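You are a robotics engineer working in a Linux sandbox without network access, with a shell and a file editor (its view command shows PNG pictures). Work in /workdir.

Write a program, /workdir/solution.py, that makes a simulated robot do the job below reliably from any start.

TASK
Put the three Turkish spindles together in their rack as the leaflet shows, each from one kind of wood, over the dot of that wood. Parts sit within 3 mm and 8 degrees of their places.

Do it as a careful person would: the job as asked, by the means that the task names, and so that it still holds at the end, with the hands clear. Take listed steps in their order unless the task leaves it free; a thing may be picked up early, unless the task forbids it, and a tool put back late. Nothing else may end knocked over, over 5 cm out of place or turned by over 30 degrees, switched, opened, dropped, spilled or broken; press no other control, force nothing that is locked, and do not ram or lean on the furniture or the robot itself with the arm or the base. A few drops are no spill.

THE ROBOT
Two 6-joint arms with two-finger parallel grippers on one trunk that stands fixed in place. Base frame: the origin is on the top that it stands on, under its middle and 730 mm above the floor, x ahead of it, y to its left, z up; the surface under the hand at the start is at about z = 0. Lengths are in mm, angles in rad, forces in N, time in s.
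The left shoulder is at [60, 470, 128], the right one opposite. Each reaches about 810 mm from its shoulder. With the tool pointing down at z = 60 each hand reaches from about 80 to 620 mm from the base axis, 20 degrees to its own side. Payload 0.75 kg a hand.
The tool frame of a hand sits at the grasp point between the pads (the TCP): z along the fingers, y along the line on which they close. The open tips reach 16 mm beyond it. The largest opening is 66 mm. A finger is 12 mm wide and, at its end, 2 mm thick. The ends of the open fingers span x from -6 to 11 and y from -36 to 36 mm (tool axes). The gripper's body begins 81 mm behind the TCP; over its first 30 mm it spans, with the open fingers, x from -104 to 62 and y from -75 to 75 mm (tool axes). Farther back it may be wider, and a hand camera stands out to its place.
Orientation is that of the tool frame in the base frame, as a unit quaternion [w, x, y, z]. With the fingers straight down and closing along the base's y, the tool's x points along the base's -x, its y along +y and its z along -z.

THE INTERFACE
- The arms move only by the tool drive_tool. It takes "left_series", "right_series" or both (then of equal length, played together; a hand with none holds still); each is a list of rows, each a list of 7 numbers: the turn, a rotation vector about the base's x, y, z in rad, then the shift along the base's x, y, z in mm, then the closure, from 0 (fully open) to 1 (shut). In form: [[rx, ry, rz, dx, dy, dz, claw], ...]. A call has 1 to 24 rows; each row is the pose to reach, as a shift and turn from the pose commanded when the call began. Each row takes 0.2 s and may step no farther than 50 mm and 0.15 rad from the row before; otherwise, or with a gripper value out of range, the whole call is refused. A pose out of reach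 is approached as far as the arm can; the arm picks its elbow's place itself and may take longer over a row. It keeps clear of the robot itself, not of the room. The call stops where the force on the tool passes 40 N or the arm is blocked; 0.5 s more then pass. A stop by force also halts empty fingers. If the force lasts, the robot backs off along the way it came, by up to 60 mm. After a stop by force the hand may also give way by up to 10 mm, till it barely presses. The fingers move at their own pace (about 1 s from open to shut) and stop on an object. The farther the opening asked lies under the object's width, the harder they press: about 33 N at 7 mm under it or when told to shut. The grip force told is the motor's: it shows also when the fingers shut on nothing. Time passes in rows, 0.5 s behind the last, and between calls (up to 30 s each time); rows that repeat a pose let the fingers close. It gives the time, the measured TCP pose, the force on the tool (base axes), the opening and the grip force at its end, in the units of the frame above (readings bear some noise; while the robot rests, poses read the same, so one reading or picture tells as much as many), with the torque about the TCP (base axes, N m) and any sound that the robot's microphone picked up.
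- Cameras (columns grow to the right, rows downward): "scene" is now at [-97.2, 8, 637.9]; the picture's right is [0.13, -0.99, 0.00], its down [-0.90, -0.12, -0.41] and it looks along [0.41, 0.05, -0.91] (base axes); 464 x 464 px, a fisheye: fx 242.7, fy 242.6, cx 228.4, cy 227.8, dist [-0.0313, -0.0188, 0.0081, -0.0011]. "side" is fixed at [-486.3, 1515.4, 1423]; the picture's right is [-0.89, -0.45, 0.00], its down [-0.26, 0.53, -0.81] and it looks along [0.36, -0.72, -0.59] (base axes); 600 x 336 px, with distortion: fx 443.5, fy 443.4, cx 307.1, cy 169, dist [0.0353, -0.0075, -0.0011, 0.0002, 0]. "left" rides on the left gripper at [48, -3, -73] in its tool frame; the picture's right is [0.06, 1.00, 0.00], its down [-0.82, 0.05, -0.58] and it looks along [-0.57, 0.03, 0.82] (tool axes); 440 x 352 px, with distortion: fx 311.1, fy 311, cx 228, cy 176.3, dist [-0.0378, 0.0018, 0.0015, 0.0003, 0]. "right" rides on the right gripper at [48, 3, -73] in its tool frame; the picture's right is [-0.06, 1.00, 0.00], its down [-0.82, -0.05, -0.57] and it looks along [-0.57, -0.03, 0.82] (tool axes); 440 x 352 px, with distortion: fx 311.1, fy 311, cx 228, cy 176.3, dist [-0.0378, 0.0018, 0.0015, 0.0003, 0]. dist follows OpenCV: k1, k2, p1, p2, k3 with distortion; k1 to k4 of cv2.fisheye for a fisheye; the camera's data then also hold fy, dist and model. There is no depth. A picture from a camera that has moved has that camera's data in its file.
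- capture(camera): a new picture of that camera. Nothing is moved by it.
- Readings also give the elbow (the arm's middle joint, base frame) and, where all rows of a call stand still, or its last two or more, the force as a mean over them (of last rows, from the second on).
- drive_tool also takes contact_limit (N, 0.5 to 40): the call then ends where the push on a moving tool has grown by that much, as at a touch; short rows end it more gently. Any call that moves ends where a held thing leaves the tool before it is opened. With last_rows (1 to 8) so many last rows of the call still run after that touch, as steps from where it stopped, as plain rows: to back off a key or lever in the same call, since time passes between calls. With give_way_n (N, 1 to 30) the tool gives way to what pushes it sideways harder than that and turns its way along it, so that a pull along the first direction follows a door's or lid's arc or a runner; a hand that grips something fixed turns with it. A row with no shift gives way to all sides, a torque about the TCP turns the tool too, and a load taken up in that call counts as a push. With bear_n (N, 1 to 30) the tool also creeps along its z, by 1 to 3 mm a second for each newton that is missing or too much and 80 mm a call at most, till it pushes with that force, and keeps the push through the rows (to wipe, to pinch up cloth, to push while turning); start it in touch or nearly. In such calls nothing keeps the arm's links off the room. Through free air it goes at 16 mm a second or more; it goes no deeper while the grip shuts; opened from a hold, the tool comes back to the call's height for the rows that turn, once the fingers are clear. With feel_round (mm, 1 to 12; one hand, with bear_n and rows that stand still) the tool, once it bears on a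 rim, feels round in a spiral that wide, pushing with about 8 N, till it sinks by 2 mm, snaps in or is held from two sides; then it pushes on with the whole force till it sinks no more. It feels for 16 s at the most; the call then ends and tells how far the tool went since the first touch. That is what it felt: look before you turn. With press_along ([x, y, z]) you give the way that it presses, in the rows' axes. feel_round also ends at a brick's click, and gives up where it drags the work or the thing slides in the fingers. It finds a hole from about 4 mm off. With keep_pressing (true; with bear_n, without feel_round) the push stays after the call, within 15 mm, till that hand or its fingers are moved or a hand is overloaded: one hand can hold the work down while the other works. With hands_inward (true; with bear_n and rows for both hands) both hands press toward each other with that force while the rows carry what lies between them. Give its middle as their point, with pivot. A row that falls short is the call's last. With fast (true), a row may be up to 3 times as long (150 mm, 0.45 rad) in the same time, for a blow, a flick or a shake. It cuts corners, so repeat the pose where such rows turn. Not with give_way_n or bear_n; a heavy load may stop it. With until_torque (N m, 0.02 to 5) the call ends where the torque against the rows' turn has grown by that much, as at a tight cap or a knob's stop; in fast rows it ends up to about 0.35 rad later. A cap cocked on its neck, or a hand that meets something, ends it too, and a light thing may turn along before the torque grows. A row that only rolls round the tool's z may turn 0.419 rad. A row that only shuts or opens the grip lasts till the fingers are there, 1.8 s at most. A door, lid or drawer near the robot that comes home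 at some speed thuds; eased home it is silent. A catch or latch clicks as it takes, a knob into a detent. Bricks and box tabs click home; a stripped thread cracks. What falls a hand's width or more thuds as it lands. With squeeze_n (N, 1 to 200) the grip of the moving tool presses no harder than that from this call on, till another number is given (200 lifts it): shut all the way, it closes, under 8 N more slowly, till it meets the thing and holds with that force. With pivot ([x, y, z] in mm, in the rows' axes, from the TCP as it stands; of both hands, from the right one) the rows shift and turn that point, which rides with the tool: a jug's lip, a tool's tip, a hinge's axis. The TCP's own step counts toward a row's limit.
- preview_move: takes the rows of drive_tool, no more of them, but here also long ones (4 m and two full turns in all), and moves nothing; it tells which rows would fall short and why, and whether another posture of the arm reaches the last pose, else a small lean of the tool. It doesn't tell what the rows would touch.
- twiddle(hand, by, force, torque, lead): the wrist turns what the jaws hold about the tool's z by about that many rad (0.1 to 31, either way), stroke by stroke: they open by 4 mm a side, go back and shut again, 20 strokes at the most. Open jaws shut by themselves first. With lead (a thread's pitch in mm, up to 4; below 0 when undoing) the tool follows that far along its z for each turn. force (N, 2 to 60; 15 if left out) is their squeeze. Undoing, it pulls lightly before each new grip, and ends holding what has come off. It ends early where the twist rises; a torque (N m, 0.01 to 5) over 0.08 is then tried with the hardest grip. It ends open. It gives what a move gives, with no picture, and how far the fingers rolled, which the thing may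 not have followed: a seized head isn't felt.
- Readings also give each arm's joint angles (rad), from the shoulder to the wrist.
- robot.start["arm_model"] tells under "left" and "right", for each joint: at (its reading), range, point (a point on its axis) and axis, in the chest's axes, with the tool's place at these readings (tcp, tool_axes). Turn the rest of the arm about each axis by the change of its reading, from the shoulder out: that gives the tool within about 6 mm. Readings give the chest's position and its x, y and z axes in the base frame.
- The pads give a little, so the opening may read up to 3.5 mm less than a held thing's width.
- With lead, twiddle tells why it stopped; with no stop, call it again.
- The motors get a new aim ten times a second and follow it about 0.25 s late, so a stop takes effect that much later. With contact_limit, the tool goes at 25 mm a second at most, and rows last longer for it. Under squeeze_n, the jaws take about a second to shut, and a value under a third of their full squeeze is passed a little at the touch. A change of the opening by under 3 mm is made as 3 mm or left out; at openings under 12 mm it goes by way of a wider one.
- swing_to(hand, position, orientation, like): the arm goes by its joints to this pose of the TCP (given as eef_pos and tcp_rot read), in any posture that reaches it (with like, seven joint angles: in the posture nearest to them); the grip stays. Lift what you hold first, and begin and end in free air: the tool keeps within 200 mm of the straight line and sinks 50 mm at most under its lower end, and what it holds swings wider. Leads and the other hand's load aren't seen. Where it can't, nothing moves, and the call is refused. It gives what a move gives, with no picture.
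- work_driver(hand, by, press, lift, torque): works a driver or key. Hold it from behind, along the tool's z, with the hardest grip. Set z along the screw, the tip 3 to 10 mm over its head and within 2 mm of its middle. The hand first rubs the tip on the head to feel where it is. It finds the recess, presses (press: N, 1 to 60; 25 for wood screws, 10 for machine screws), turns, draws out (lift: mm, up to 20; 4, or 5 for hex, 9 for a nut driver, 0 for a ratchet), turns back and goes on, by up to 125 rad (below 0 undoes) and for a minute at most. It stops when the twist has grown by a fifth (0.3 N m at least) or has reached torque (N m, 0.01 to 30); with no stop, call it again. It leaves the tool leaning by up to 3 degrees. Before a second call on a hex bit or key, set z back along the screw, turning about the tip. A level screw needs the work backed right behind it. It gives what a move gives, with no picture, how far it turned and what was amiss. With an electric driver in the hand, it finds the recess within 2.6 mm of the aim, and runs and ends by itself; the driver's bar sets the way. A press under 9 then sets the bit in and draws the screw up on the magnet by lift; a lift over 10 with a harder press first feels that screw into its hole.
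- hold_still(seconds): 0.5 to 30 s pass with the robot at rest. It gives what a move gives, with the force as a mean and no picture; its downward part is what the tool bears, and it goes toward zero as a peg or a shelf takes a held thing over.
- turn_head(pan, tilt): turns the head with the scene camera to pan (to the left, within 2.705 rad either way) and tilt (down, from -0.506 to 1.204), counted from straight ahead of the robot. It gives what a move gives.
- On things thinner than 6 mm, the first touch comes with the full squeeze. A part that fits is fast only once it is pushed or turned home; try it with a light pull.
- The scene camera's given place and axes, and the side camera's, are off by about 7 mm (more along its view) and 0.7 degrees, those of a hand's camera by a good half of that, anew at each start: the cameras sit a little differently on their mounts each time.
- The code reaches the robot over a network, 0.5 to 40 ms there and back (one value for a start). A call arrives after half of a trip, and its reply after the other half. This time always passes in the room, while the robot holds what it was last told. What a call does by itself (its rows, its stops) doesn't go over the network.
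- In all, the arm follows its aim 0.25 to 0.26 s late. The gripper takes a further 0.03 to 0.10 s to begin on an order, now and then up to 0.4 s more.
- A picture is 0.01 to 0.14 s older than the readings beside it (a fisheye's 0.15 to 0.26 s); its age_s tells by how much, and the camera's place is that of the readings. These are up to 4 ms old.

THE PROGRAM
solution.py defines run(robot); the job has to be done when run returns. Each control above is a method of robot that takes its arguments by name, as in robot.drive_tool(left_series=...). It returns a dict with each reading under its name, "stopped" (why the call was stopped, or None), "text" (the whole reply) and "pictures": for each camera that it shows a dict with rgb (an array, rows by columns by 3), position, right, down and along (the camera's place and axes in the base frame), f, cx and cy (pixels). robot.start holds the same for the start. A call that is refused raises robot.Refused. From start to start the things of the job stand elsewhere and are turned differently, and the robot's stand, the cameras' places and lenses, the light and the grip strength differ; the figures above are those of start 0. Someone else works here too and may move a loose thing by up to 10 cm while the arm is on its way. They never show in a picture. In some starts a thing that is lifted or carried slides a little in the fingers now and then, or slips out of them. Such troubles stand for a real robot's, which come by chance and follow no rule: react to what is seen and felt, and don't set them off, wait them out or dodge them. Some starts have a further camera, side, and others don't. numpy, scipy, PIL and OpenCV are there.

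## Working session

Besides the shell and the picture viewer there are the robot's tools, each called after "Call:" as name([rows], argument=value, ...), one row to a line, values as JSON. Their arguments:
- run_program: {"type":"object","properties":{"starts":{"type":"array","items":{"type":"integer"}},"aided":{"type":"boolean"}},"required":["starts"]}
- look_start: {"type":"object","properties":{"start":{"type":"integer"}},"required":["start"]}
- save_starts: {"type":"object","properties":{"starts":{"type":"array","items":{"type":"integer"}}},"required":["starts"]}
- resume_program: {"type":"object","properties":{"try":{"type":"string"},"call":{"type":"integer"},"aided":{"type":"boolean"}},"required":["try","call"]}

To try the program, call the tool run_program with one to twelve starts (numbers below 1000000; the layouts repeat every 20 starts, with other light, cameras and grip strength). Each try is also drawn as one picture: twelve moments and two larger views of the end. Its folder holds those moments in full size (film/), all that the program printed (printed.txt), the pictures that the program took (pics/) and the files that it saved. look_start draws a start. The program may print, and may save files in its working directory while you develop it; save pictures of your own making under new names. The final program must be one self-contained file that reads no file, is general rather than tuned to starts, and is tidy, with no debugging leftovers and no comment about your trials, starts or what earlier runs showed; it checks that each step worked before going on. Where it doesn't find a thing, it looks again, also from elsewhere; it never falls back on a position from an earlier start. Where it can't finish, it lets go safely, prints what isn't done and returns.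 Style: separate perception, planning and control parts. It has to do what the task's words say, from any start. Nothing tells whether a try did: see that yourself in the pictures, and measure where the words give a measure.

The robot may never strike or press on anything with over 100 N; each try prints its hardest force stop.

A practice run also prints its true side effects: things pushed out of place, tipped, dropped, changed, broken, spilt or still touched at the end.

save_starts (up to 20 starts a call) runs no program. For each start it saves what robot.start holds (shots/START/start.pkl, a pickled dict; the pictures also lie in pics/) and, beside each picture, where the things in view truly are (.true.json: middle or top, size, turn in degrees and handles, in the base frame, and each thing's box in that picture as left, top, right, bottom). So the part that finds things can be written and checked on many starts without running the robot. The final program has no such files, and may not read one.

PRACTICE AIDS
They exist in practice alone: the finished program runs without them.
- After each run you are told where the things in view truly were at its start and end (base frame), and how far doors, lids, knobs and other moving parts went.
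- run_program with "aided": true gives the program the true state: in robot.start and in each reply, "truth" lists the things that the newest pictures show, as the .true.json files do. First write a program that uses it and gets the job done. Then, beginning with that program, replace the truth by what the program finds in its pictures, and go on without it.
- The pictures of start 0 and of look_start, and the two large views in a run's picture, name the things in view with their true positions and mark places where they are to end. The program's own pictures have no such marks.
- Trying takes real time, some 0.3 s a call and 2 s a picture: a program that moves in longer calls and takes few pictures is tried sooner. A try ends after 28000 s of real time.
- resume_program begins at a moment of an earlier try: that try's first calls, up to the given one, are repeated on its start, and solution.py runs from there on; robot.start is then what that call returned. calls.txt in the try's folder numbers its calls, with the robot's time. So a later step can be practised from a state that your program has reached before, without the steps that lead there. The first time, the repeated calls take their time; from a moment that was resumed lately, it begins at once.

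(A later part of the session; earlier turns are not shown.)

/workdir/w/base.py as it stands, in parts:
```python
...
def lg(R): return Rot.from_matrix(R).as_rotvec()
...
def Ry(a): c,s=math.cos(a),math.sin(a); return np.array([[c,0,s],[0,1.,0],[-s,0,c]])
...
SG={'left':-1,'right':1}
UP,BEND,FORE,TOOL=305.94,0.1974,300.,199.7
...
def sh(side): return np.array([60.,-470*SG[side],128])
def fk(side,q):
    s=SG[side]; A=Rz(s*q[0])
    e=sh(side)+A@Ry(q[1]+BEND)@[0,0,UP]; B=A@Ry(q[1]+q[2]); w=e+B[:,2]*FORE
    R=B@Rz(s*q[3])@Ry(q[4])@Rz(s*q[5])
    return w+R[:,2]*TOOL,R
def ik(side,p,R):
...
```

```bash
cd /workdir; cat w/vis0.py; echo ------; diff w/base.py solution.py
```

```text
import numpy as np, cv2, math
from base import *
def T_(R=None,p=None):
    T=np.eye(4)
    if R is not None: T[:3,:3]=R
    if p is not None: T[:3,3]=p
    return T
def inv(T): return T_(T[:3,:3].T,-T[:3,:3].T@T[:3,3])
def tw(v): return T_(cv2.Rodrigues(np.array(v[:3],float))[0],v[3:])
def ap(T,P): return P@T[:3,:3].T+T[:3,3]
def unit(v): return v/np.linalg.norm(v,axis=-1,keepdims=True)
def skew(v): return np.array([[0,-v[2],v[1]],[v[2],0,-v[0]],[-v[1],v[0],0.]])
def adj(T):
    R=T[:3,:3]; A=np.zeros((6,6)); A[:3,:3]=A[3:,3:]=R; A[3:,:3]=skew(T[:3,3])@R; return A
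class Shape:
    def __init__(s): s.solids=[]; s.e=np.zeros((0,13)); s.profile=None
    def line(s,a,b,n1,n2,step):
        L=np.linalg.norm(b-a); n=max(1,round(L/step+0.123)); t=(np.arange(n)[:,None]+.5)/n
        s.e=np.vstack([s.e,np.c_[a+t*(b-a),np.tile(np.r_[(b-a)/L,n1,n2,L/n],(n,1))]])
    def ring(s,c,r,nz,n=16):
        a=np.arange(n)*2*np.pi/n; d=np.c_[np.cos(a),np.sin(a),0*a]
        s.e=np.vstack([s.e,np.c_[np.array(c)+r*d,np.cross([0,0,1],d),np.tile([0,0,nz,0,0,nz,4*np.pi*r/n],(n,1))]])
    def loft(s,sec,step=None):
        sec=np.array(sec,float); m,n,_=sec.shape; c=sec.mean((0,1)); nx=np.roll(sec,-1,1)
        def out(N,p): N=unit(N); return N*np.sign(((p-c)*N).sum(-1,keepdims=True))
        side=out(np.cross(nx[1:]-sec[:-1],sec[1:]-nx[:-1]),sec[:-1])
        cap=out(np.cross(sec,nx).sum(1)[[0,-1]],sec[[0,-1],0])
        N=np.vstack([side.reshape(-1,3),cap]); P=np.vstack([sec[:-1].reshape(-1,3),sec[[0,-1],0]])
        s.solids.append((N,(N*P).sum(1),sec.reshape(-1,3)))
        if step:
            band=np.concatenate([np.tile(cap[0],(1,n,1)),side,np.tile(cap[1],(1,n,1))])
            for i in range(m):
                for j in range(n):
                    if band[i,j]@band[i+1,j]<0.9: s.line(sec[i,j],nx[i,j],band[i,j],band[i+1,j],step)
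                    if i<m-1 and side[i,j]@side[i,j-1]<0.95: s.line(sec[i,j],sec[i+1,j],side[i,j],side[i,j-1],step)
    def box(s,x,y,z,step=None):
        s.loft([[(x[0],y[0],h),(x[1],y[0],h),(x[1],y[1],h),(x[0],y[1],h)] for h in z],step)
    def edges(s,eye):
        e=s.e; v=eye-e[:,:3]; d=np.linalg.norm(v,axis=1)
        e=e[np.maximum((v*e[:,6:9]).sum(1),(v*e[:,9:12]).sum(1))>0.04*d]
        if s.profile is not None:
            z,r,sl,ds=s.profile.T; rho=math.hypot(eye[0],eye[1]); c=(r+sl*(eye[2]-z))/rho; ok=abs(c)<0.95
            for sg in (1,-1):
                a=math.atan2(eye[1],eye[0])+sg*np.arccos(c[ok]); d=np.c_[np.cos(a),np.sin(a),0*a]
                P=d*r[ok,None]; P[:,2]=z[ok]; t=d*sl[ok,None]; t[:,2]=1
                e=np.vstack([e,np.c_[P,unit(t),d,d,ds[ok]]])
        return e
    def hides(s,eye,P,grow=-0.25):
        out=np.zeros(len(P),bool); D=P-eye
        for N,o,_ in s.solids:
            den=D@N.T; t=(o+grow-N@eye)/np.where(abs(den)<1e-9,1e-9,den)
            out|=np.maximum(np.where(den<=-1e-9,t,0).max(1),0)<np.where(den>-1e-9,t,1).min(1).clip(None,1)
        return out
RP=dict(W=20,L=180,T=106,th=16,B=24.3,b0=8,pit=112,dx=-34,dr=11,pw=20,pi=162.3,po=178,gi=11.4,go=17.4,g0=24,g1=36,gh=8.8,H=117,hr=4,ei=48.55,eo=53.5,ew=8,eh=5.7,eH=114,bw=50,bl=180)
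def rack(p=RP):
    g=type('o',(),p); s=Shape()
    s.box((-g.bw,g.bw),(-g.bl,g.bl),(g.b0,g.B),6); s.box((-g.W,g.W),(-g.L,g.L),(g.T-g.th,g.T),4)
    for k in (1,-1): s.box((-g.pw,g.pw),(k*g.pi,k*g.po),(g.B,g.T-g.th),5)
    for y in (g.pit,0,-g.pit):
        s.ring((0,y,g.T),g.hr,1); s.ring((g.dx,y,g.B),g.dr,1,24)
        for k in (1,-1):
            for j in (1,-1):
                s.loft([[(k*a,y+j*b,h) for a,h in ((g.gi,g.T),(g.go,g.T),(g.go,g.H),(g.gi,g.T+g.gh))] for b in (g.g0,g.g1)],3)
            s.loft([[(b,y+k*a,h) for a,h in ((g.ei,g.T),(g.eo,g.T),(g.eo,g.eH),(g.ei,g.T+g.eh))] for b in (-g.ew,g.ew)],3)
    return s
KP=dict(l=48,w=11,h=10,c=37.6,e=5.8,sw=8.45,sh=4.35,hr=3.65)
def thick(p=KP):
    g=type('o',(),p); s=Shape()
    o=[(g.l,g.e),(g.c,g.w),(-g.c,g.w),(-g.l,g.e)]; o+=[(-x,-y) for x,y in o]
    s.loft([[(x,y,z) for x,y in o] for z in (-g.h,g.h)],2)
    for k in (1,-1):
        s.ring((0,0,k*g.h),g.hr,k); c=np.array([(a*g.sw,k*g.w,b*g.sh) for a,b in ((1,1),(1,-1),(-1,-1),(-1,1))])
        for i in range(4): s.line(c[i],c[i-1],(0,k,0),(0,k,0),2)
    return s
NP=dict(l=48,w=8,h=4,c=34,ew=4,eh=2.1,hr=3.8)
def thin(p=NP):
    g=type('o',(),p); s=Shape()
    s.loft([[(x,w,h),(x,-w,h),(x,-w,-h),(x,w,-h)] for x,w,h in ((-g.l,g.ew,g.eh),(-g.c,g.w,g.h),(g.c,g.w,g.h),(g.l,g.ew,g.eh))],2)
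    for k in (1,-1): s.ring((0,0,k*g.h),g.hr,k)
    return s
SP=dict(rt=1,zt=-53,r=3.25,z0=27,r0=5.2,z1=32,R=7.5,z2=48.2,r3=3.65,z3=57.6,r4=2.8)
def shaft(p=SP):
    g=type('o',(),p); s=Shape(); a=np.arange(12)*np.pi/6; pr=[]
    for seg in ([(-63,g.rt),(g.zt,g.r),(g.z0,g.r)],[(g.z0,g.r0),(g.z1,g.R),(g.z2,g.R),(g.z3,g.r3)],[(g.z3,g.r3),(63,g.r4)]):
        s.loft([np.c_[r*np.cos(a),r*np.sin(a),z+0*a] for z,r in seg])
        for (z0,r0),(z1,r1) in zip(seg,seg[1:]):
            n=round((z1-z0)/2+.123)
            for t in (np.arange(n)+.5)/n: pr.append((z0+t*(z1-z0),r0+t*(r1-r0),(r1-r0)/(z1-z0),(z1-z0)/n))
    s.profile=np.array(pr)
    s.ring((0,0,63),g.r4,1,10); 
    return s
FP=dict(xa=8.4,xb=-1.45,ya=0,yb=-0.05,t=2.1,xc=-24.15,yc=6.25,xd=20.3,yd=28.7,zd=-45)
def fingers(w,p=FP):
    g=type('o',(),p); s=Shape()
    for k in (1,-1):
        f=lambda x,y,z:np.array([x,k*(y+w/2),z],float)
        A,A2,B,C,D=f(g.xa,g.ya,16),f(g.xa,g.ya+g.t,16),f(g.xb,g.yb,16),f(g.xc,g.yc,-45),f(g.xd,g.yd,g.zd)
        for a,b in ((A,B),(B,C),(A2,D)): s.line(a,b,(0.5,0,-.8),(1,0,0),1.5)
    return s
class View:
    def __init__(s,pic):
        s.rgb=pic['rgb']; s.pic=pic; s.f=np.array([pic['f'],pic['fy']]); s.c=np.array([pic['cx'],pic['cy']]); s.k=np.array(pic['dist']); s.fish=pic['model']=='fisheye'
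        s.T=T_(Rot.from_matrix(np.c_[pic['right'],pic['down'],pic['along']]).as_matrix(),pic['position'])
        im=s.rgb.astype(np.float32); s.h,s.w=im.shape[:2]
        s.op=cv2.GaussianBlur(im@np.float32([[.35,.9,.3],[.45,-.9,.3],[.2,0,-.6]]),(0,0),0.7)
        s.lum=cv2.GaussianBlur(s.op[...,0],(0,0),3)+25
        s.mask=np.zeros((s.h,s.w),np.uint8)
    def proj(s,P):
        x=P[...,:2]/np.maximum(P[...,2:],1e-3); r2=(x*x).sum(-1,keepdims=True); k=s.k
        if s.fish:
            r=np.sqrt(r2)+1e-9; t=np.arctan(r); t2=t*t; x=x*t*(1+t2*(k[0]+t2*(k[1]+t2*(k[2]+t2*k[3]))))/r
        else:
            r2=np.minimum(r2,2); x=x*(1+r2*(k[0]+r2*(k[1]+r2*k[4])))+2*x*(x@k[[3,2]])[...,None]+r2*k[[3,2]]
        return x*s.f+s.c
    def inside(s,u,m=3):
        ok=(u[:,0]>m)&(u[:,1]>m)&(u[:,0]<s.w-1-m)&(u[:,1]<s.h-1-m); i=np.where(ok[:,None],u,0).round().astype(int)
        return ok&(s.mask[i[:,1],i[:,0]]==0)
    def cand(s,u,n,reach):
        d=np.arange(-reach-1.5,reach+1.6,0.5); t=np.c_[-n[:,1],n[:,0]]
        g=0
        for o in (-1.3,0,1.3):
            m=(u[:,None]+d[:,None]*n[:,None]+o*t[:,None]).astype(np.float32)
            g=g+cv2.remap(s.op,m,None,cv2.INTER_LINEAR,borderMode=cv2.BORDER_REPLICATE)/3
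        r=np.linalg.norm(g[:,4:]-g[:,:-4],axis=2)/2; d=d[2:-2]
        i=u.round().astype(int); r=r/s.lum[i[:,1],i[:,0],None]
        a,b,c=r[:,:-2],r[:,1:-1],r[:,2:]; pk=(b>a)&(b>=c)
        D=d[1:-1]+0.25*(a-c)/np.minimum(a-2*b+c,-1e-6)*pk
        m=(u[:,None]+D[...,None]*n[:,None]).astype(np.float32); free=cv2.remap(s.mask,m,None,cv2.INTER_NEAREST)==0
        return D,np.where(pk&free,b**2/(b**2+0.035**2)*(b>0.012),0)
    def oriented(s):
        if not hasattr(s,'dt'):
            b=cv2.GaussianBlur(s.op,(0,0),0.8); gx=cv2.Sobel(b,cv2.CV_32F,1,0)/8; gy=cv2.Sobel(b,cv2.CV_32F,0,1)/8
            xx,yy,xy=(gx*gx).sum(2),(gy*gy).sum(2),(gx*gy).sum(2); a=0.5*np.arctan2(2*xy,xx-yy); m=np.sqrt(xx+yy)/s.lum
            e=cv2.Canny(np.int16(m*np.cos(a)*1000),np.int16(m*np.sin(a)*1000),18,35,L2gradient=True)>0; e&=s.mask==0
            s.dt=np.stack([cv2.distanceTransform(np.uint8(~(e&(abs(np.cos(a-k*np.pi/12))>0.965))),cv2.DIST_L2,3) for k in range(12)])
        return s.dt
def samples(view,shape,T,occ):
    """T: shape->camera; occ: [(shape,T)]"""
    e=shape.edges(inv(T)[:3,3]); P=ap(T,e[:,:3]); u=view.proj(P); ok=(P[:,2]>15)&view.inside(u); idx=np.nonzero(ok)[0]
    for sh_,To in occ:
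        Ti=inv(To); idx=idx[~sh_.hides(Ti[:3,3],ap(Ti,P[idx]))]
    e,P,u=e[idx],P[idx],u[idx]
    t=(view.proj(P+0.1*e[:,3:6]@T[:3,:3].T)-u)*10; l=np.linalg.norm(t,axis=1)+1e-9
    n=np.c_[-t[:,1],t[:,0]]/l[:,None]
    G=np.stack([(view.proj(P+0.1*T[:3,k])-u)*10 for k in range(3)],2)   # N,2,3
    J=np.concatenate([np.cross(e[:,None,:3],G),G],2)
    return e,u,n,np.minimum(l*e[:,12]/5,1),J,idx
def fit(items,x0=None,sched=(3,2,1.4,1,0.8,0.7),occ=()):
    """items: (view,shape,T,A): pose = T @ tw(A x)"""
    x=np.zeros(items[0][3].shape[1]) if x0 is None else x0.copy()
    for sig in sched:
        Ts=[T@tw(A@x) for _,_,T,A in items]; dat=[]
        for (v,sh_,_,A),T in zip(items,Ts):
            e,u,n,w,J,idx=samples(v,sh_,T,[(b[1],Tb) for b,Tb in zip(items,Ts) if b[0] is v]+list(occ))
            if len(u)==0: dat.append(None); continue
            D,S=v.cand(u,n,math.ceil(2.5*sig+1)); dat.append((np.einsum('ni,nij->nj',n,J)@A,D,S,w,u,n,e,idx))
        dx=np.zeros_like(x)
        for it in range(4):
            H=np.eye(len(x)); g=-x.copy(); out=[]
            for d in dat:
                if d is None: out.append(None); continue
                J,D,S,w=d[:4]; k=S*np.exp(-(D-(J@dx)[:,None])**2/(2*sig*sig)); K=k.sum(1); m=(k*D).sum(1)/(K+1e-9); W=w*K/(K+0.15)
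                H+=J.T@(J*W[:,None])/sig**2; g+=J.T@(W*m)/sig**2; out.append((W,m,K,w,*d[4:]))
            dx=np.linalg.solve(H,g)
        x+=dx
    score=sum((o[3]*np.log(1+o[2]/0.15)).sum() for o in out if o)
    return dict(x=x,H=H,score=score,out=out,T=[T@tw(A@x) for _,_,T,A in items],sup=[o[0].sum()/o[3].sum() if o else 0 for o in out])
def search(items,n=4000,keep=4,occ=(),seed=0):
    rng=np.random.default_rng(seed); dat=[]; Ts=[i[2] for i in items]
    for v,sh_,T,A in items:
        e,u,nn,w,J,_=samples(v,sh_,T,[(b[1],b[2]) for b in items if b[0] is v]+list(occ))
        if len(u)==0: continue
        i=rng.choice(len(u),min(len(u),160),False,w/w.sum())
        dat.append((v,u[i],np.round(np.arctan2(nn[i,1],nn[i,0])/np.pi*12).astype(int)%12,(J[i]@A).reshape(-1,A.shape[1]),w.sum()/len(i)))
    m=items[0][3].shape[1]
    if not dat: return None
    def score(X,sig):
        sc=-0.5*(X*X).sum(1)
        for v,u,b,J,w in dat:
            U=(u+(X@J.T).reshape(len(X),-1,2)+.5).astype(int); a=U[...,0].clip(0,v.w-1); c=U[...,1].clip(0,v.h-1)
            s_=np.exp(-0.5*(v.oriented()[b,c,a]/sig)**2); s_[(a!=U[...,0])|(c!=U[...,1])|(v.mask[c,a]>0)]=0.2
            sc+=w*s_.sum(1)
        return sc
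    Q=sum(J.T@J for *_,J,w in dat)/sum(len(d[1]) for d in dat); lam,V=np.linalg.eigh(Q); lam=np.sqrt(np.maximum(lam,1e-9))
    X=rng.normal(size=(n,m))*1.1; X[0]=0
    for sig,k in ((5,60),(3.5,30),(2.5,12),(2,keep)):
        sc=score(X,sig); pick=[]; Y=(X@V)*lam
        for _ in range(k):
            i=sc.argmax(); pick.append(i); sc[np.linalg.norm(Y-Y[i],axis=1)<1.2*sig]=-1e9
        B=X[pick]
        if sig>2: X=np.vstack([B,np.repeat(B,n//3//k,0)+(rng.normal(size=(n//3//k*k,m))*np.minimum(0.7*sig/lam,0.5))@V.T])
    fs=[fit(items,b,(2.5,1.7,1.2),occ) for b in B]
    b=max(fs,key=lambda f:f['score']-0.5*f['x']@f['x'])
    return fit(items,b['x'],(1.2,0.9,0.7,0.7),occ)
def draw(view,r,s=2,im=None):
    if im is None: im=cv2.resize(view.rgb[...,::-1],None,fx=s,fy=s,interpolation=cv2.INTER_CUBIC)
    for o in r['out']:
        if o is None: continue
        for W,w,u in zip(o[0],o[3],o[4]):
            cv2.circle(im,tuple(np.int32(((u+.5)*s-.5)*16)),12,(0,255,0) if W/w>0.5 else (255,0,255),-1,cv2.LINE_AA,4)
    return im
def grid(ims,cols):
    ims=list(ims)
    while len(ims)%cols: ims.append(ims[0]*0)
    return np.vstack([np.hstack(ims[i:i+cols]) for i in range(0,len(ims),cols)])
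def refine(build,p,data,fixed=(),iters=5,sd=2.0,first=True,verbose=True):
    """data: list of lists of [view,args,T,A] sharing x"""
    p=dict(p); K=[k for k in p if k not in fixed]; xs=[None]*len(data)
    for it in range(iters):
        H=np.eye(len(K))/sd**2; g=np.zeros(len(K)); cache={}; rs=[]
        def get(args,k=None):
            if (args,k) not in cache: cache[args,k]=build(*args,p={**p,k:p[k]+1e-4} if k else p)
            return cache[args,k]
        for di,grp in enumerate(data):
            items=[(v,get(a),T,A) for v,a,T,A in grp]
            r=search(items) if (xs[di] is None and first) else fit(items,xs[di],(2,1.4,1,0.7) if it<iters-2 else (1,0.7,0.7))
            rs.append(r)
            if r is None: continue
            xs[di]=r['x']; m=len(r['x']); Hx=np.eye(m); gx=-r['x']; Hxp=np.zeros((m,len(K)))
            for (v,a,_,A),T in zip(grp,r['T']):
                sh_=get(a); e,u,n,w,J,idx=samples(v,sh_,T,[(sh_,T)]); eye=inv(T)[:3,3]
                if len(u)<5: continue
                sig=1.2 if it<iters-2 else 0.8
                D,S=v.cand(u,n,4); k=S*np.exp(-D**2/(2*sig*sig)); Ks=k.sum(1); mm=(k*D).sum(1)/(Ks+1e-9); W=w*Ks/(Ks+.15)
                Jn=np.einsum('ni,nij->nj',n,J); Jx=Jn@A; Jp=np.zeros((len(u),len(K))); n0=len(sh_.edges(eye))
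                for j,kk in enumerate(K):
                    e2=get(a,kk).edges(eye)
                    if len(e2)==n0: Jp[:,j]=((e2[idx,:3]-e[:,:3])*Jn[:,3:]).sum(1)/1e-4
                Hx+=Jx.T@(Jx*W[:,None]); gx+=Jx.T@(W*mm); Hxp+=Jx.T@(Jp*W[:,None]); H+=Jp.T@(Jp*W[:,None]); g+=Jp.T@(W*mm)
            H-=Hxp.T@np.linalg.solve(Hx,Hxp); g-=Hxp.T@np.linalg.solve(Hx,gx)
        dp=np.linalg.solve(H,g)
        for k,d in zip(K,dp): p[k]+=float(d)
        if verbose: print({k:round(p[k],2) for k in K})
    print('sd',dict(zip(K,np.sqrt(np.diag(np.linalg.inv(H))).round(2).tolist())))
    return p,rs
MOUNT=np.diag([.0045]*3+[2,2.5,4.5])
def calib(v,side,w):
    C=T_(camR(side),CAMP[side]); r=search([(v,fingers(w),inv(C),adj(C)@MOUNT)],n=8000)
    return inv(r['T'][0]),r
def maskfing(v,C,w):
    v.mask[:]=0
    o=np.array([(-31.6,8.3,-65),(-1.45,0,16),(8.4,0,16),(8.4,2.1,16),(17.3,22,-29.5),(17.3,90,-29.5),(-31.6,140,-65)])
    o=np.concatenate([np.linspace(a,b,10) for a,b in zip(o,np.roll(o,-1,0))])
    for k in (1,-1):
        u=v.proj(ap(inv(C),(o+[0,w/2,0])*[1,k,1])); cv2.fillPoly(v.mask,[np.int32(u.round())],1)
    v.mask=cv2.dilate(v.mask,cv2.getStructuringElement(cv2.MORPH_ELLIPSE,(7,7)))
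def loadrun(name,s=None):
    """-> list of dict(view,side,tool,q,w,tag,truth,C)"""
    L=pickle.load(open(f'runs/{name}/log.pkl','rb')); s=int(name.split('start')[1])
    import json
    from PIL import Image
    C={}
    for side in SG:
        j=json.load(open(f'runs/{name}/pics/000_{side}.json')); j['rgb']=np.array(Image.open(f'runs/{name}/pics/000_{side}.png').convert('RGB')); C[side]=calib(View(j),side,66.)[0]
    out=[]; last=None
    for e in L:
        if e[0]!='pic': last=e[4]; continue
        side=e[1]; v=View(e[3]['pictures'][side])
        if side not in SG: out.append(dict(v=v,side=side,tag=e[2],truth=e[3].get('truth'))); continue
        w=last[side+'_width']; maskfing(v,C[side],w)
        out.append(dict(v=v,side=side,tag=e[2],C=C[side],w=w,tool=T_(q2R(last[side+'_tcp_rot']),last[side+'_eef_pos']),q=np.delete(last[side+'_joint angles'],2),truth=e[3].get('truth'),r=last))
    return out
def camprior(T,rot=0.04,tr=6,back=100):
    """A for object with pose T (in camera); camera turning about a point behind it"""
    return adj(inv(T)@T_(p=[0,0,-back]))@np.diag([rot]*3+[tr]*3)
------
83a84,112
> def tilt(side,p,az,th,roll=0):
>     return Rz(az)@Ry(-th)@DOWN@Rz(roll)
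> def run(robot):
>     yc=[t for t in robot.start['truth'] if t['name']=='spindle rack'][0]['centre'][1]
>     A={s:Arm(robot,s) for s in SG}; rng=np.random.default_rng(1)
>     for s in SG: A[s].swing([300,-400*SG[s],300],DOWN)
>     for side in SG:
>         a=A[side]; sg=SG[side]; n=0
>         while n<14:
>             az=rng.uniform(-0.3,1.6)*sg; th=rng.uniform(0,0.9); R=tilt(side,0,az,th,rng.choice([0,0,1.2,-1.2]))
>             t=np.array([315,yc-sg*rng.uniform(-60,150),100]); z=(R@camR(side))[:,2]
>             if z[2]>-0.4: continue
>             p=t-z*rng.uniform(150,220)-R@CAMP[side]
>             pts=np.array([[0,36,16],[0,-36,16]]+[[i,j,-81] for i in(-104,62) for j in (-75,75)])@R.T+p
>             qs=[q for q in ik(side,p,R) if margin(q)>0.15 and q[4]>0.3]
>             if pts[:,2].min()<160 or not qs or pts[:,0].max()>480 or p[0]<150: continue
>             try: a.swing(p,R,qs[0])
>             except robot.Refused: continue
>             a.pic(tag='far'); n+=1
>         p=np.array([270,yc-sg*130,165.]); R=tilt(side,0,sg*0.5,0.3)
>         a.swing(p+[0,0,30],R); a.go(p,R); a.pic(tag='step')
>         a.last=robot.hold_still(seconds=2); a.note('hold'); a.pic(tag='step')
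>         a.last=robot.hold_still(seconds=5); a.note('hold'); a.pic(tag='step')
>         for k in range(3):
>             for d in (2,4,8,4,2,0,-4,-8,0):
>                 a.go(p+d*np.eye(3)[k],R,hold=2)
>                 if d in (8,-8,0,2): a.pic(tag='step')
>         a.swing([300,-400*sg,300],DOWN)
>     dump()
```

```bash
cd /workdir/w; cat > an1.py <<'E'
import pickle,sys
from base import *
np.set_printoptions(precision=2,suppress=True,linewidth=200)
L=pickle.load(open(f'../runs/007_start{sys.argv[1]}/log.pkl','rb'))
for e in L:
    if e[0]=='pic': continue
    k,side,cp,cR,r=e
    q=np.delete(r[side+'_joint angles'],2)
    qc=min(ik(side,cp,cR),key=lambda a:np.abs(a-q).sum())
    print(side[0],k[:4],'%6.1f'%r['time_s'],cp.round(0),'dp',np.array(r[side+'_eef_pos'])-cp,'dq',((q-qc)*1000).round(0),'F',r[side+'_ft_force'])
print(L[3][4]['text'] if L[3][0]!='pic' else L[4][4]['text'])
E
python an1.py 0 | head -60
```

```text
l swin    1.7 [300. 400. 300.] dp [ 3.5 -1.7 -4.8] dq [ 2. 24. -5.  0.  4.  2.] F [11.6, -3.4, 9.5]
r swin    3.1 [ 300. -400.  300.] dp [ 5.6  2.4 -5.2] dq [ 4. 26. -5.  0. -6.  4.] F [12.5, 4.8, 6.5]
l swin    4.6 [252. 137. 187.] dp [ 0.8   1.06 -0.55] dq [-6.  3. -3.  5.  4. -2.] F [2.1, -2.9, 6.9]
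l swin    5.5 [248. 133. 195.] dp [ 0.16  2.87 -6.1 ] dq [-3.  3. 16. -3. -8. -8.] F [-5.9, 13.6, -8.0]
l swin    6.6 [245. 135. 186.] dp [  0.45  -1.76 -11.89] dq [ 0. 35. -4.  2.  5. -7.] F [6.9, -15.9, 4.4]
l swin    8.0 [278.  50. 198.] dp [ 0.43  2.5  -7.26] dq [-5.  4. 18.  5. -8. -7.] F [-9.1, 20.0, -8.8]
l swin   10.6 [284. 167. 189.] dp [ -0.22  -1.85 -11.57] dq [ 3. 33. -3.  0.  6.  7.] F [8.3, -14.5, 4.7]
l swin   11.7 [260. 155. 201.] dp [-0.35  2.87 -6.03] dq [-2.  7. 13. -5.  0. -9.] F [-8.6, 13.0, -8.5]
l swin   12.8 [288. 100. 179.] dp [-3.24  3.97 -6.7 ] dq [ 2.  7. 12. -3.  8.  7.] F [-9.3, 13.1, -5.1]
l swin   14.2 [247.  73. 185.] dp [-0.53  2.57 -6.61] dq [-3.  5. 14.  7. -3. -9.] F [-5.7, 15.0, -6.0]
l swin   15.2 [227.  30. 195.] dp [  2.    -0.76 -17.21] dq [-2. 38. -1. -2.  4. -7.] F [7.4, -18.9, 5.3]
l swin   16.3 [237.  12. 193.] dp [-0.08  2.62 -8.  ] dq [-4.  6. 18.  6. -7. -4.] F [-6.8, 19.5, -8.1]
l swin   17.2 [257.  80. 182.] dp [  1.68  -3.87 -16.27] dq [  3.  40.  -3.  -3. -10.  -4.] F [7.5, -17.0, 2.9]
l swin   18.7 [263. -41. 187.] dp [-0.59  1.56 -8.64] dq [-2.  7. 16.  5. -2. -5.] F [-6.6, 29.7, -10.3]
l swin   22.2 [345. 195. 202.] dp [  0.74  -1.74 -13.05] dq [ 4. 38. -4. -6.  8.  6.] F [12.9, -13.5, 5.7]
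l swin   23.2 [361. 122. 184.] dp [-0.53  3.69 -6.83] dq [-4.  6. 14. -5. -0.  6.] F [-14.0, 15.9, -9.2]
l swin   25.6 [270. 150. 195.] dp [  1.4  -0.8 -11.4] dq [ -4.  30.  -3.   4.   3. -12.] F [8.2, -14.2, 4.9]
l move   26.5 [270. 150. 165.] dp [ 0.5  0.6 -4.7] dq [-4. 10.  2.  4. -4. -7.] F [3.4, -5.1, 6.5]
l hold   29.0 [270. 150. 165.] dp [ 0.5  0.9 -5.7] dq [-4. 10.  4.  4. -4. -7.] F [2.4, -5.3, 5.1]
l hold   34.5 [270. 150. 165.] dp [ 0.1  1.5 -6.5] dq [-4. 10.  8.  4. -5. -7.] F [0.4, -2.2, 2.4]
l move   35.6 [272. 150. 165.] dp [-0.7  2.2 -6.4] dq [-3.  7. 11.  2. -4. -1.] F [-1.3, 1.3, 0.7]
l move   36.8 [274. 150. 165.] dp [-1.7  2.6 -6.3] dq [-0.  4. 13.  1. -4.  1.] F [-4.3, 6.7, -2.0]
l move   37.9 [278. 150. 165.] dp [-3.   2.5 -6.3] dq [ 5.  4. 15. -2. -3.  6.] F [-8.0, 12.1, -6.0]
l move   39.0 [274. 150. 165.] dp [ 0.2  1.5 -6.2] dq [-4. 10.  8.  1. -4. -4.] F [0.1, 1.3, -1.1]
l move   40.1 [272. 150. 165.] dp [ 0.9  1.  -6.2] dq [-6. 13.  4.  2. -3. -6.] F [1.0, 0.4, -1.4]
l move   41.2 [270. 150. 165.] dp [ 0.4 -0.3 -6.2] dq [-2. 16.  1.  4. -2. -3.] F [2.5, -2.8, -1.3]
l move   42.4 [266. 150. 165.] dp [ 1.5 -1.1 -7.3] dq [-4. 22. -3.  4. -3. -5.] F [7.2, -9.8, 2.5]
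l move   43.5 [262. 150. 165.] dp [ 0.7 -1.2 -9.9] dq [-2. 28. -1.  3. -4. -3.] F [8.0, -12.8, 0.0]
l move   44.6 [270. 150. 165.] dp [-2.6  1.8 -9.6] dq [ 5. 14. 11. -1. -2.  6.] F [-3.2, 5.4, -4.2]
l move   45.7 [270. 152. 165.] dp [-1.8  0.2 -9.4] dq [ 4. 20.  5. -2. -1.  5.] F [0.5, -2.4, -2.1]
l move   46.9 [270. 154. 165.] dp [-0.4 -0.9 -9.4] dq [ 4. 26. -2. -0.  1.  5.] F [3.9, -8.1, 0.9]
l move   48.0 [270. 158. 165.] dp [ -0.6  -1.1 -10.7] dq [ 3. 30. -2. -1.  3.  4.] F [6.6, -14.3, 3.6]
l move   49.1 [270. 154. 165.] dp [ -0.6   2.9 -10.6] dq [-3. 19. 10.  1.  1. -2.] F [-0.6, -0.2, -3.5]
l move   50.2 [270. 152. 165.] dp [ -1.1   4.  -10. ] dq [-3. 13. 16.  1. -1. -4.] F [-3.1, 8.2, -6.3]
l move   51.3 [270. 150. 165.] dp [-2.4  3.8 -8.5] dq [-1.  7. 16.  2. -2. -0.] F [-4.0, 10.4, -6.3]
l move   52.5 [270. 146. 165.] dp [-1.8  3.6 -5.7] dq [-3.  1. 15.  3. -5. -2.] F [-6.0, 13.2, -7.0]
l move   53.6 [270. 142. 165.] dp [-2.4  4.  -5.6] dq [-1. -1. 20.  4. -3. -1.] F [-5.1, 12.4, -6.1]
l move   54.7 [270. 150. 165.] dp [-1.5 -0.5 -8.2] dq [ 5. 19.  2.  1.  2.  6.] F [5.3, -11.9, 4.4]
l move   55.8 [270. 150. 167.] dp [ -1.5  -0.3 -10.2] dq [ 5. 21.  7.  0. -5.  7.] F [2.5, -4.7, -2.3]
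l move   56.9 [270. 150. 169.] dp [ -1.1   1.  -12.3] dq [ 1. 23. 12. -0. -6.  2.] F [-1.6, -0.4, -5.8]
l move   58.0 [270. 150. 173.] dp [ -1.5   2.1 -14.7] dq [ 1. 26. 15. -1. -3.  4.] F [-1.8, 2.0, -10.1]
l move   59.2 [270. 150. 169.] dp [ -1.1   1.3 -10.2] dq [ 1. 23.  5.  1.  4.  1.] F [3.0, -4.7, -0.1]
l move   60.3 [270. 150. 167.] dp [-1.   0.4 -8.8] dq [ 1. 21.  2.  1.  2.  1.] F [5.8, -11.1, 4.1]
l move   61.4 [270. 150. 165.] dp [-0.9  0.  -7.3] dq [ 1. 17.  1.  2.  3. -0.] F [3.8, -10.7, 5.0]
l move   62.5 [270. 150. 161.] dp [-0.9  0.2 -6.4] dq [ 1. 14.  1.  3.  2. -3.] F [4.2, -9.6, 5.2]
l move   63.6 [270. 150. 157.] dp [-1.1  0.3 -4.9] dq [ 1. 11.  2.  4.  1. -4.] F [3.4, -6.7, 6.0]
l move   64.8 [270. 150. 165.] dp [ -2.4   3.4 -13.4] dq [ 1. 17. 20.  1. -7.  2.] F [-2.0, 2.4, -8.2]
l swin   66.4 [300. 400. 300.] dp [  2.6  -1.5 -10.7] dq [ 4. 24. 16. -3. -8.  4.] F [-0.1, -1.6, -10.1]
r swin   68.2 [ 216. -137.  182.] dp [ 0.47 -1.25  0.45] dq [-6.  0. -2.  7.  6. -1.] F [0.8, 2.1, 7.5]
r swin   69.5 [222.  21. 191.] dp [-0.01 -4.65 -8.04] dq [-1.  4. 16. -0.  6. -5.] F [-5.3, -19.2, -5.0]
r swin   72.1 [ 307. -169.  184.] dp [  0.87   1.   -12.58] dq [ 3. 33. -3. -4.  2.  6.] F [11.3, 13.0, 3.3]
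r swin   73.3 [298. -96. 194.] dp [-0.61 -3.03 -5.7 ] dq [-4.  3. 15.  5. -2. -9.] F [-9.7, -14.7, -7.4]
r swin   75.2 [256.  18. 180.] dp [ 0.13 -2.2  -6.83] dq [-2.  5. 16.  3. -4. -2.] F [-10.2, -26.7, -8.8]
r swin   76.8 [271. -64. 195.] dp [ -0.1    2.61 -18.7 ] dq [  3.  48. -11.  -1.  13.   3.] F [10.0, 20.6, 4.7]
r swin   79.1 [278. -50. 191.] dp [-0.32 -1.92 -6.44] dq [ -5.   8.  10.   6.  -0. -10.] F [-9.0, -19.5, -7.7]
r swin   80.5 [253. -82. 176.] dp [  2.11   0.56 -17.07] dq [-4. 44. -5.  1.  4.  5.] F [10.0, 18.5, 3.4]
r swin   81.5 [232. -21. 187.] dp [  1.87   0.14 -19.94] dq [-3. 42. -1. -1.  7.  3.] F [7.8, 20.0, 2.9]
r swin   82.7 [236. -89. 202.] dp [ -0.92   2.   -21.05] dq [  2.  42.  13.   6. -10.   3.] F [-0.6, 1.9, -8.4]
r swin   84.4 [239.  56. 177.] dp [ 1.02 -1.24 -7.71] dq [-4.  3. 21.  4. -8. -4.] F [-8.6, -33.3, -11.2]
r swin   86.1 [221. -51. 177.] dp [  0.81   1.49 -18.05] dq [-3. 46. -8.  6.  7. -7.] F [6.1, 20.4, 3.5]Exception ignored on flushing sys.stdout:
BrokenPipeError: [Errno 32] Broken pipe
```

View /workdir/start0/pics/000_scene.png

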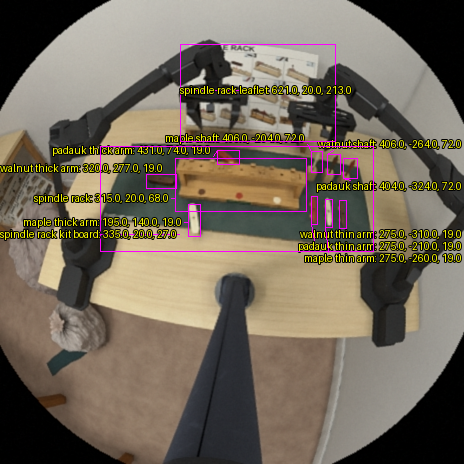

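```bash
cd /workdir/w; cat > an2.py <<'E'
import pickle,sys
from base import *
np.set_printoptions(precision=3,suppress=True,linewidth=200)
def jac(side,q):
    p,R=fk(side,q); J=np.zeros((6,6))
    for i in range(6):
        d=np.zeros(6); d[i]=1e-6; p2,R2=fk(side,q+d); J[:3,i]=(p2-p)/1e-6/1000; J[3:,i]=lg(R2@R.T)/1e-6
    return J
def data(name,side):
    L=pickle.load(open(f'../runs/{name}/log.pkl','rb')); out=[]
    for e in L:
        if e[0]=='pic' or e[1]!=side: continue
        k,_,cp,cR,r=e
        q=np.delete(r[side+'_joint angles'],2)
        qc=min(ik(side,cp,cR),key=lambda a:np.abs(a-q).sum())
        J=jac(side,q); tau=J.T@np.r_[r[side+'_ft_force'],r[side+'_moment']]
        out.append((k,q,qc,tau,r))
    return out
if __name__=='__main__':
  for s in (0,1,2,5):
    for side in SG:
        D=data(f'007_start{s}',side)
        q=np.array([d[1] for d in D]); dq=q-np.array([d[2] for d in D]); tau=np.array([d[3] for d in D])
        print(s,side)
        for i in range(6):
            # gravity regressors
            G=[]
            for qq in q:
                J=jac(side,qq); p,R=fk(side,qq)
                def z(qq):
                    p,R=fk(side,qq); e=sh(side)+Ry(qq[1]+BEND)@[0,0,UP]; w=p-R[:,2]*TOOL
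                    return np.array([e[2],w[2],R[2,2]*100,R[2,0]*100])/1000
                d=np.zeros(6); d[i]=1e-6
                G.append((z(qq+d)-z(qq))/1e-6)
            A=np.c_[tau[:,i],np.array(G),np.ones(len(q))]
            lam=np.diag([0,1e-3,1e-3,1e-3,1e-3,0])
            c=np.linalg.solve(A.T@A+lam*1e-2,A.T@dq[:,i]*1000); res=dq[:,i]*1000-A@c
            print('  j',i,'c',c,'res',res.std().round(2),'tau range',np.percentile(tau[:,i],[0,10,90,100]))
  print(D[5][4])
E
python an2.py
```

```text
0 left
  j 0 c [ 2.396  0.     0.     0.     0.    -0.436] res 2.93 tau range [-2.503 -0.608  0.628  0.943]
  j 1 c [  -2.756  693.555 -554.852  -19.612 -155.327 -124.644] res 9.46 tau range [-2.097 -1.223  2.442  3.776]
  j 2 c [  1.715   0.    218.54  -36.292  -7.492  70.371] res 2.53 tau range [-6.177 -5.267  5.915  7.215]
  j 3 c [  -3.469    0.       0.    -122.387   36.24    -1.773] res 2.31 tau range [-0.4   -0.211  0.268  0.398]
  j 4 c [-0.585  0.     0.    57.424 13.289 -1.235] res 4.07 tau range [-4.092 -3.059  3.308  5.834]
  j 5 c [  33.926    0.       0.       0.    -180.46    -0.971] res 4.78 tau range [-0.085 -0.04   0.043  0.057]
0 right
  j 0 c [ 1.735  0.     0.     0.     0.    -1.028] res 2.86 tau range [-1.376 -0.675  0.559  1.091]
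  j 1 c [  -2.643  861.153 -868.803  400.501  104.428 -234.765] res 10.96 tau range [-2.264 -1.592  2.337  4.403]
  j 2 c [  1.842   0.    157.817  21.459  14.319  50.958] res 2.69 tau range [-6.059 -5.398  5.793  7.422]
  j 3 c [ -0.398   0.      0.    -89.214  24.402  -0.342] res 2.41 tau range [-0.439 -0.322  0.238  0.445]
  j 4 c [  -1.074    0.       0.    -207.743  -52.987    0.995] res 3.37 tau range [-4.177 -3.288  3.032  6.547]
  j 5 c [28.149  0.     0.     0.    85.666 -4.431] res 4.64 tau range [-0.082 -0.057  0.042  0.081]
1 left
  j 0 c [ 3.191  0.     0.     0.     0.    -0.407] res 2.49 tau range [-2.284 -0.612  0.796  1.493]
  j 1 c [  -2.516  690.913 -518.548 -223.42  -198.611 -109.931] res 10.0 tau range [-1.688 -1.311  2.139  3.426]
  j 2 c [   1.684    0.    -143.894   80.682    4.752  -38.204] res 2.58 tau range [-5.629 -4.701  5.351  6.861]
  j 3 c [  -1.824    0.       0.    -225.479    5.995   -1.097] res 2.32 tau range [-0.417 -0.234  0.28   0.414]
  j 4 c [  -0.388    0.       0.    -481.519   11.008   -3.566] res 3.53 tau range [-4.343 -2.827  3.174  5.639]
  j 5 c [  46.376    0.       0.       0.    -220.318   -1.153] res 4.04 tau range [-0.076 -0.045  0.036  0.053]
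1 right
  j 0 c [ 2.357  0.     0.     0.     0.    -0.299] res 2.88 tau range [-1.637 -0.568  0.763  1.031]
  j 1 c [  -2.833  860.493 -877.265  323.08   115.514 -240.079] res 10.16 tau range [-2.455 -1.35   2.137  4.573]
  j 2 c [   2.001    0.    -141.749   35.367    1.224  -36.938] res 2.61 tau range [-6.046 -5.211  5.66   7.689]
  j 3 c [ -3.218   0.      0.    -52.78   13.706  -0.201] res 2.67 tau range [-0.407 -0.298  0.295  0.356]
  j 4 c [  -1.011    0.       0.    -279.154  -15.919   -1.246] res 3.33 tau range [-4.01  -3.218  3.089  6.205]
  j 5 c [47.253  0.     0.     0.    56.414 -2.18 ] res 4.21 tau range [-0.073 -0.043  0.052  0.079]
2 left
  j 0 c [3.07  0.    0.    0.    0.    0.373] res 2.71 tau range [-1.414 -0.593  0.906  1.314]
  j 1 c [  -5.081  977.88  -854.228 -239.326 -243.935 -199.585] res 9.87 tau range [-1.669 -1.2    2.432  4.249]
  j 2 c [  1.731   0.    284.416 115.808  15.785  89.504] res 2.72 tau range [-7.026 -5.789  5.981  7.758]
  j 3 c [  -1.359    0.       0.    -102.657   23.365   -1.128] res 1.89 tau range [-0.488 -0.244  0.297  0.501]
  j 4 c [  -0.878    0.       0.    -223.999   27.393   -3.211] res 4.01 tau range [-5.238 -3.611  3.83   5.637]
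  j 5 c [  48.924    0.       0.       0.    -363.591   -0.336] res 4.42 tau range [-0.062 -0.038  0.042  0.106]
2 right
  j 0 c [ 1.783  0.     0.     0.     0.    -1.012] res 3.41 tau range [-0.904 -0.611  0.466  1.189]
  j 1 c [ -3.032 100.331 -25.579 658.528 -30.723  26.696] res 11.08 tau range [-1.817 -1.001  1.878  3.296]
  j 2 c [  1.833   0.    241.075  13.472  14.482  75.274] res 2.58 tau range [-5.276 -4.481  4.981  6.601]
  j 3 c [  -1.012    0.      -0.    -297.947    4.63    -0.932] res 2.45 tau range [-0.405 -0.154  0.256  0.345]
  j 4 c [ -0.999   0.     -0.    -73.718 -19.018  -0.287] res 3.42 tau range [-3.481 -2.808  2.767  5.045]
  j 5 c [ 29.396   0.      0.      0.    -31.436  -3.161] res 4.53 tau range [-0.069 -0.025  0.045  0.062]
5 left
  j 0 c [3.174 0.    0.    0.    0.    0.526] res 2.43 tau range [-0.948 -0.454  0.695  1.18 ]
  j 1 c [  -4.162  695.716 -610.536 -138.423 -133.662 -137.894] res 10.91 tau range [-1.924 -1.17   2.356  3.241]
  j 2 c [  1.699   0.    266.266  70.637  -3.44   83.606] res 2.94 tau range [-6.552 -5.637  5.741  6.748]
  j 3 c [ -3.847   0.     -0.    -49.452  21.488  -1.81 ] res 2.59 tau range [-0.246 -0.165  0.225  0.38 ]
  j 4 c [  -0.543    0.       0.    -153.072    0.686   -0.361] res 4.13 tau range [-4.829 -3.574  3.703  4.965]
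  j 5 c [  16.144    0.       0.       0.    -304.451    0.373] res 4.08 tau range [-0.066 -0.043  0.037  0.075]
5 right
  j 0 c [ 4.409  0.     0.     0.     0.    -0.28 ] res 2.93 tau range [-0.837 -0.635  0.576  1.313]
  j 1 c [  -3.067 -248.03   309.96   689.747    4.361  124.085] res 10.73 tau range [-2.191 -1.252  1.676  3.087]
  j 2 c [  1.801   0.    -89.428  95.326 -15.663 -21.828] res 2.96 tau range [-5.193 -4.533  4.744  6.127]
  j 3 c [  -4.355    0.       0.    -156.125  -11.306    0.937] res 2.22 tau range [-0.266 -0.215  0.285  0.529]
  j 4 c [  -0.898    0.       0.    -252.826   25.196   -1.075] res 3.9 tau range [-3.267 -2.771  2.599  4.618]
  j 5 c [72.902  0.     0.     0.    62.793 -1.171] res 4.89 tau range [-0.079 -0.034  0.049  0.078]
{'stopped': None, 'text': 'time_s: 76.1\nleft_eef_pos: [302.7, 398.8, 292.1]\nleft_tcp_rot: [-0.012, 0.0, 1.0, 0.003]\nleft_ft_force: [3.2, -2.2, -2.7]\nleft_moment: [0.04, -0.25, 0.05]\nleft_width: 66.0\nleft_finger_force: 0.1\nleft_joint angles: [0.284, -0.314, 0.0, 1.682, 0.0, 1.798, 0.284]\nleft_elbow: [24.9, 479.8, 432.1]\nright_eef_pos: [269.9, -110.9, 179.5]\nright_tcp_rot: [0.032, -0.515, 0.856, 0.02]\nright_ft_force: [8.8, 16.1, 4.2]\nright_moment: [-0.35, 0.29, -0.07]\nright_width: 66.0\nright_finger_force: 0.2\nright_joint angles: [1.04, 0.148, 0.0, 1.546, 0.005, 1.372, -0.047]\nright_elbow: [112.1, -380.9, 416.0]\nchest position: [-0.0, 0.1, 128.0]\nchest axes: [[1.0, 0.0, 0.0], [0.0, 1.0, 0.0], [0.0, 0.0, 1.0]]\nhead pan, tilt: [-0.051, 0.778]', 'time_s': 76.1, 'left_eef_pos': [302.7, 398.8, 292.1], 'left_tcp_rot': [-0.012, 0.0, 1.0, 0.003], 'left_ft_force': [3.2, -2.2, -2.7], 'left_moment': [0.04, -0.25, 0.05], 'left_width': 66.0, 'left_finger_force': 0.1, 'left_joint angles': [0.284, -0.314, 0.0, 1.682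, 0.0, 1.798, 0.284], 'left_elbow': [24.9, 479.8, 432.1], 'right_eef_pos': [269.9, -110.9, 179.5], 'right_tcp_rot': [0.032, -0.515, 0.856, 0.02], 'right_ft_force': [8.8, 16.1, 4.2], 'right_moment': [-0.35, 0.29, -0.07], 'right_width': 66.0, 'right_finger_force': 0.2, 'right_joint angles': [1.04, 0.148, 0.0, 1.546, 0.005, 1.372, -0.047], 'right_elbow': [112.1, -380.9, 416.0], 'chest position': [-0.0, 0.1, 128.0], 'chest axes': [[1.0, 0.0, 0.0], [0.0, 1.0, 0.0], [0.0, 0.0, 1.0]], 'head pan, tilt': [-0.051, 0.778], 'truth': [{'name': 'walnut thick arm', 'centre': [438.0, 268.0, 19.0], 'size': [96.0, 22.0, 20.0], 'yaw': 90.0, 'tilt': 0, 'foot_top_z': [9.0, 29.0]}, {'name': 'walnut thin arm', 'centre': [275.0, -360.0, 19.0], 'size': [16.0, 96.0, 8.0], 'yaw': -90.0, 'tilt': 0, 'foot_top_z': [15.0, 23.0]}, {'name': 'walnut shaft', 'centre': [406.0, -314.0, 72.0], 'size': [15.0, 15.0, 126.0], 'yaw': -90.0, 'tilt': 1, 'foot_top_z': [9.0, 135.0]}, {'name': 'padauk thick arm', 'centre': [445.0, 25.0, 19.0], 'size': [96.0, 22.0, 20.0], 'yaw': 2.0, 'tilt': 0, 'foot_top_z': [9.0, 29.0]}, {'name': 'padauk thin arm', 'centre': [275.0, -260.0, 19.0], 'size': [16.0, 96.0, 8.0], 'yaw': -90.0, 'tilt': 0, 'foot_top_z': [15.0, 23.0]}, {'name': 'padauk shaft', 'centre': [404.0, -374.0, 72.0], 'size': [15.0, 15.0, 126.0], 'yaw': -90.0, 'tilt': 1, 'foot_top_z': [9.0, 135.0]}, {'name': 'maple thick arm', 'centre': [259.0, 297.0, 19.0], 'size': [96.0, 22.0, 20.0], 'yaw': 48.0, 'tilt': 0, 'foot_top_z': [9.0, 29.0]}, {'name': 'maple thin arm', 'centre': [275.0, -310.0, 19.0], 'size': [16.0, 96.0, 8.0], 'yaw': -90.0, 'tilt': 0, 'foot_top_z': [15.0, 23.0]}, {'name': 'maple shaft', 'centre': [406.0, -254.0, 72.0], 'size': [15.0, 15.0, 126.0], 'yaw': -90.0, 'tilt': 1, 'foot_top_z': [9.0, 135.0]}, {'name':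 'spindle rack', 'centre': [315.0, -30.0, 68.0], 'size': [360.0, 100.0, 117.0], 'yaw': -90.0, 'tilt': 0, 'foot_top_z': [9.0, 126.0]}, {'name': 'spindle rack kit board', 'centre': [335.0, -30.0, 27.0], 'size': [880.0, 330.0, 54.0], 'yaw': -90.0, 'tilt': 0, 'foot_top_z': [0.0, 54.0]}, {'name': 'spindle rack leaflet', 'centre': [621.0, -30.0, 213.0], 'size': [420.0, 193.0, 265.0], 'yaw': -90.0, 'tilt': 0, 'foot_top_z': [80.0, 345.0]}]}
```

```bash
cd /workdir/w; cat > an3.py <<'E'
from an2 import *
def grav(side,qq):
    def z(qq):
        p,R=fk(side,qq); e=sh(side)+Ry(qq[1]+BEND)@[0,0,UP]; w=p-R[:,2]*TOOL
        return np.array([e[2],w[2],R[2,2]*100,R[2,0]*100])/1000
    G=np.zeros((6,4))
    for i in range(6):
        d=np.zeros(6); d[i]=1e-6; G[i]=(z(qq+d)-z(qq))/1e-6
    return G
if __name__=='__main__':
 for s in (0,1,2,5):
  for side in SG:
    D=data(f'007_start{s}',side)
    for wgt in (0,0.1,1):
        A=[];b=[]
        for k,q,qc,tau,r in D:
            J=jac(side,q); F=np.array(r[side+'_ft_force']); M=np.array(r[side+'_moment'])
            X=np.c_[np.diag(q-qc),grav(side,q)]
            if wgt==0: P=np.linalg.pinv(J[:3].T)
            elif wgt==1: P=np.linalg.inv(J.T)[:3]
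            else: P=(np.linalg.inv(J@J.T+0.01*np.eye(6))@J)[:3]
            A.append(P@X); b.append(F)
        A=np.vstack(A); b=np.concatenate(b); c=np.linalg.lstsq(A,b,rcond=None)[0]
        print(s,side,wgt,c.round(1),(b-A@c).std().round(2))
E
python an3.py
```

```text
0 left 0 [129.8 120.5 690.3 278.  209.2   0.   -2.7   1.8  47.5 -19.7] 3.29
0 left 0.1 [ 126.4  171.2  346.4 -427.6    7.   -30.6    8.     3.9  928.6 -352.5] 2.36
0 left 1 [       46.8       133.7       233.1        21.1         3.6         8.4        -1.4         4.7 -31371387.3 -19541989.3] 2.33
0 right 0 [110.8 107.4 721.1 496.  133.5  -0.   -1.6   1.8  39.8 -19.1] 3.39
0 right 0.1 [  86.6  171.5  338.  -188.1   57.6  -66.9   15.9    2.4 1953.   -44. ] 2.39
0 right 1 [       62.         84.9       216.6      -545.5       -71.8       -65.6        -7.          3.6 -81026804.4 -88225848.9] 3.23
1 left 0 [174.9 116.9 717.5 270.9 177.4   0.   -5.7   4.  -16.1 -15.4] 3.08
1 left 0.1 [  101.4   145.1   345.5   799.7    44.1   -37.2     8.9     4.2 -2736.3  -241.2] 2.28
1 left 1 [       89.6        92.4       248.8      -381.        -13.         30.8         1.9         3.3 -98459573.7 -19616686. ] 2.34
1 right 0 [161.1 103.  661.5 363.6 158.1  -0.   -8.5   5.1  14.   -8.2] 3.45
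1 right 0.1 [ 92.5 163.1 306.4 415.3  47.7 -22.7  10.2   4.5 761.1 405.4] 2.46
1 right 1 [       82.2        79.2       212.4      -145.6       -22.7        -6.1        -4.5         3.5 -47974854.9 -10739385.6] 2.11
2 left 0 [191.1 106.4 762.4 605.8 111.7   0.   -7.    3.2  10.6 -25.5] 3.73
2 left 0.1 [  171.8   173.1   332.1   153.2    99.6   -73.6    10.6     3.4 -1184.3  -466.7] 2.53
2 left 1 [     113.3      115.1      194.6      471.2       22.5      -49.         2.7        3.1  8730175.3 18280450.7] 2.75
2 right 0 [103.1  98.4 643.3 330.8 117.    0.    4.5  -0.2  41.8 -20. ] 3.21
2 right 0.1 [  50.5  152.6  297.2 -332.5   58.6  -44.9   17.1    2.3 1709.  -210.4] 2.24
2 right 1 [      44.7      125.       194.7      473.5       50.       -51.2        5.8        3.5 45408203.5 32962177.2] 2.07
5 left 0 [204.7 119.9 780.7 338.5 277.1   0.  -10.6   6.2  27.1  -9.5] 3.51
5 left 0.1 [  81.7  161.   346.9 -151.1    1.8    2.2   11.4    4.   469.2   64.3] 2.5
5 left 1 [      64.1      101.7      218.4       99.8      -33.7       -2.9        2.9        3.   -344107.1 -4938542.5] 2.56
5 right 0 [133.9 104.4 663.6 152.8 158.4  -0.   -1.7   3.9 -26.7  -9.1] 3.19
5 right 0.1 [  100.7   134.8   287.6   969.     81.3   -33.4    16.4     2.5 -1739.7   127.6] 2.38
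5 right 1 [       59.         77.5       214.9      -177.9       -31.4        20.9         3.8         2.2 -32115924.  -13080497.6] 2.64
```

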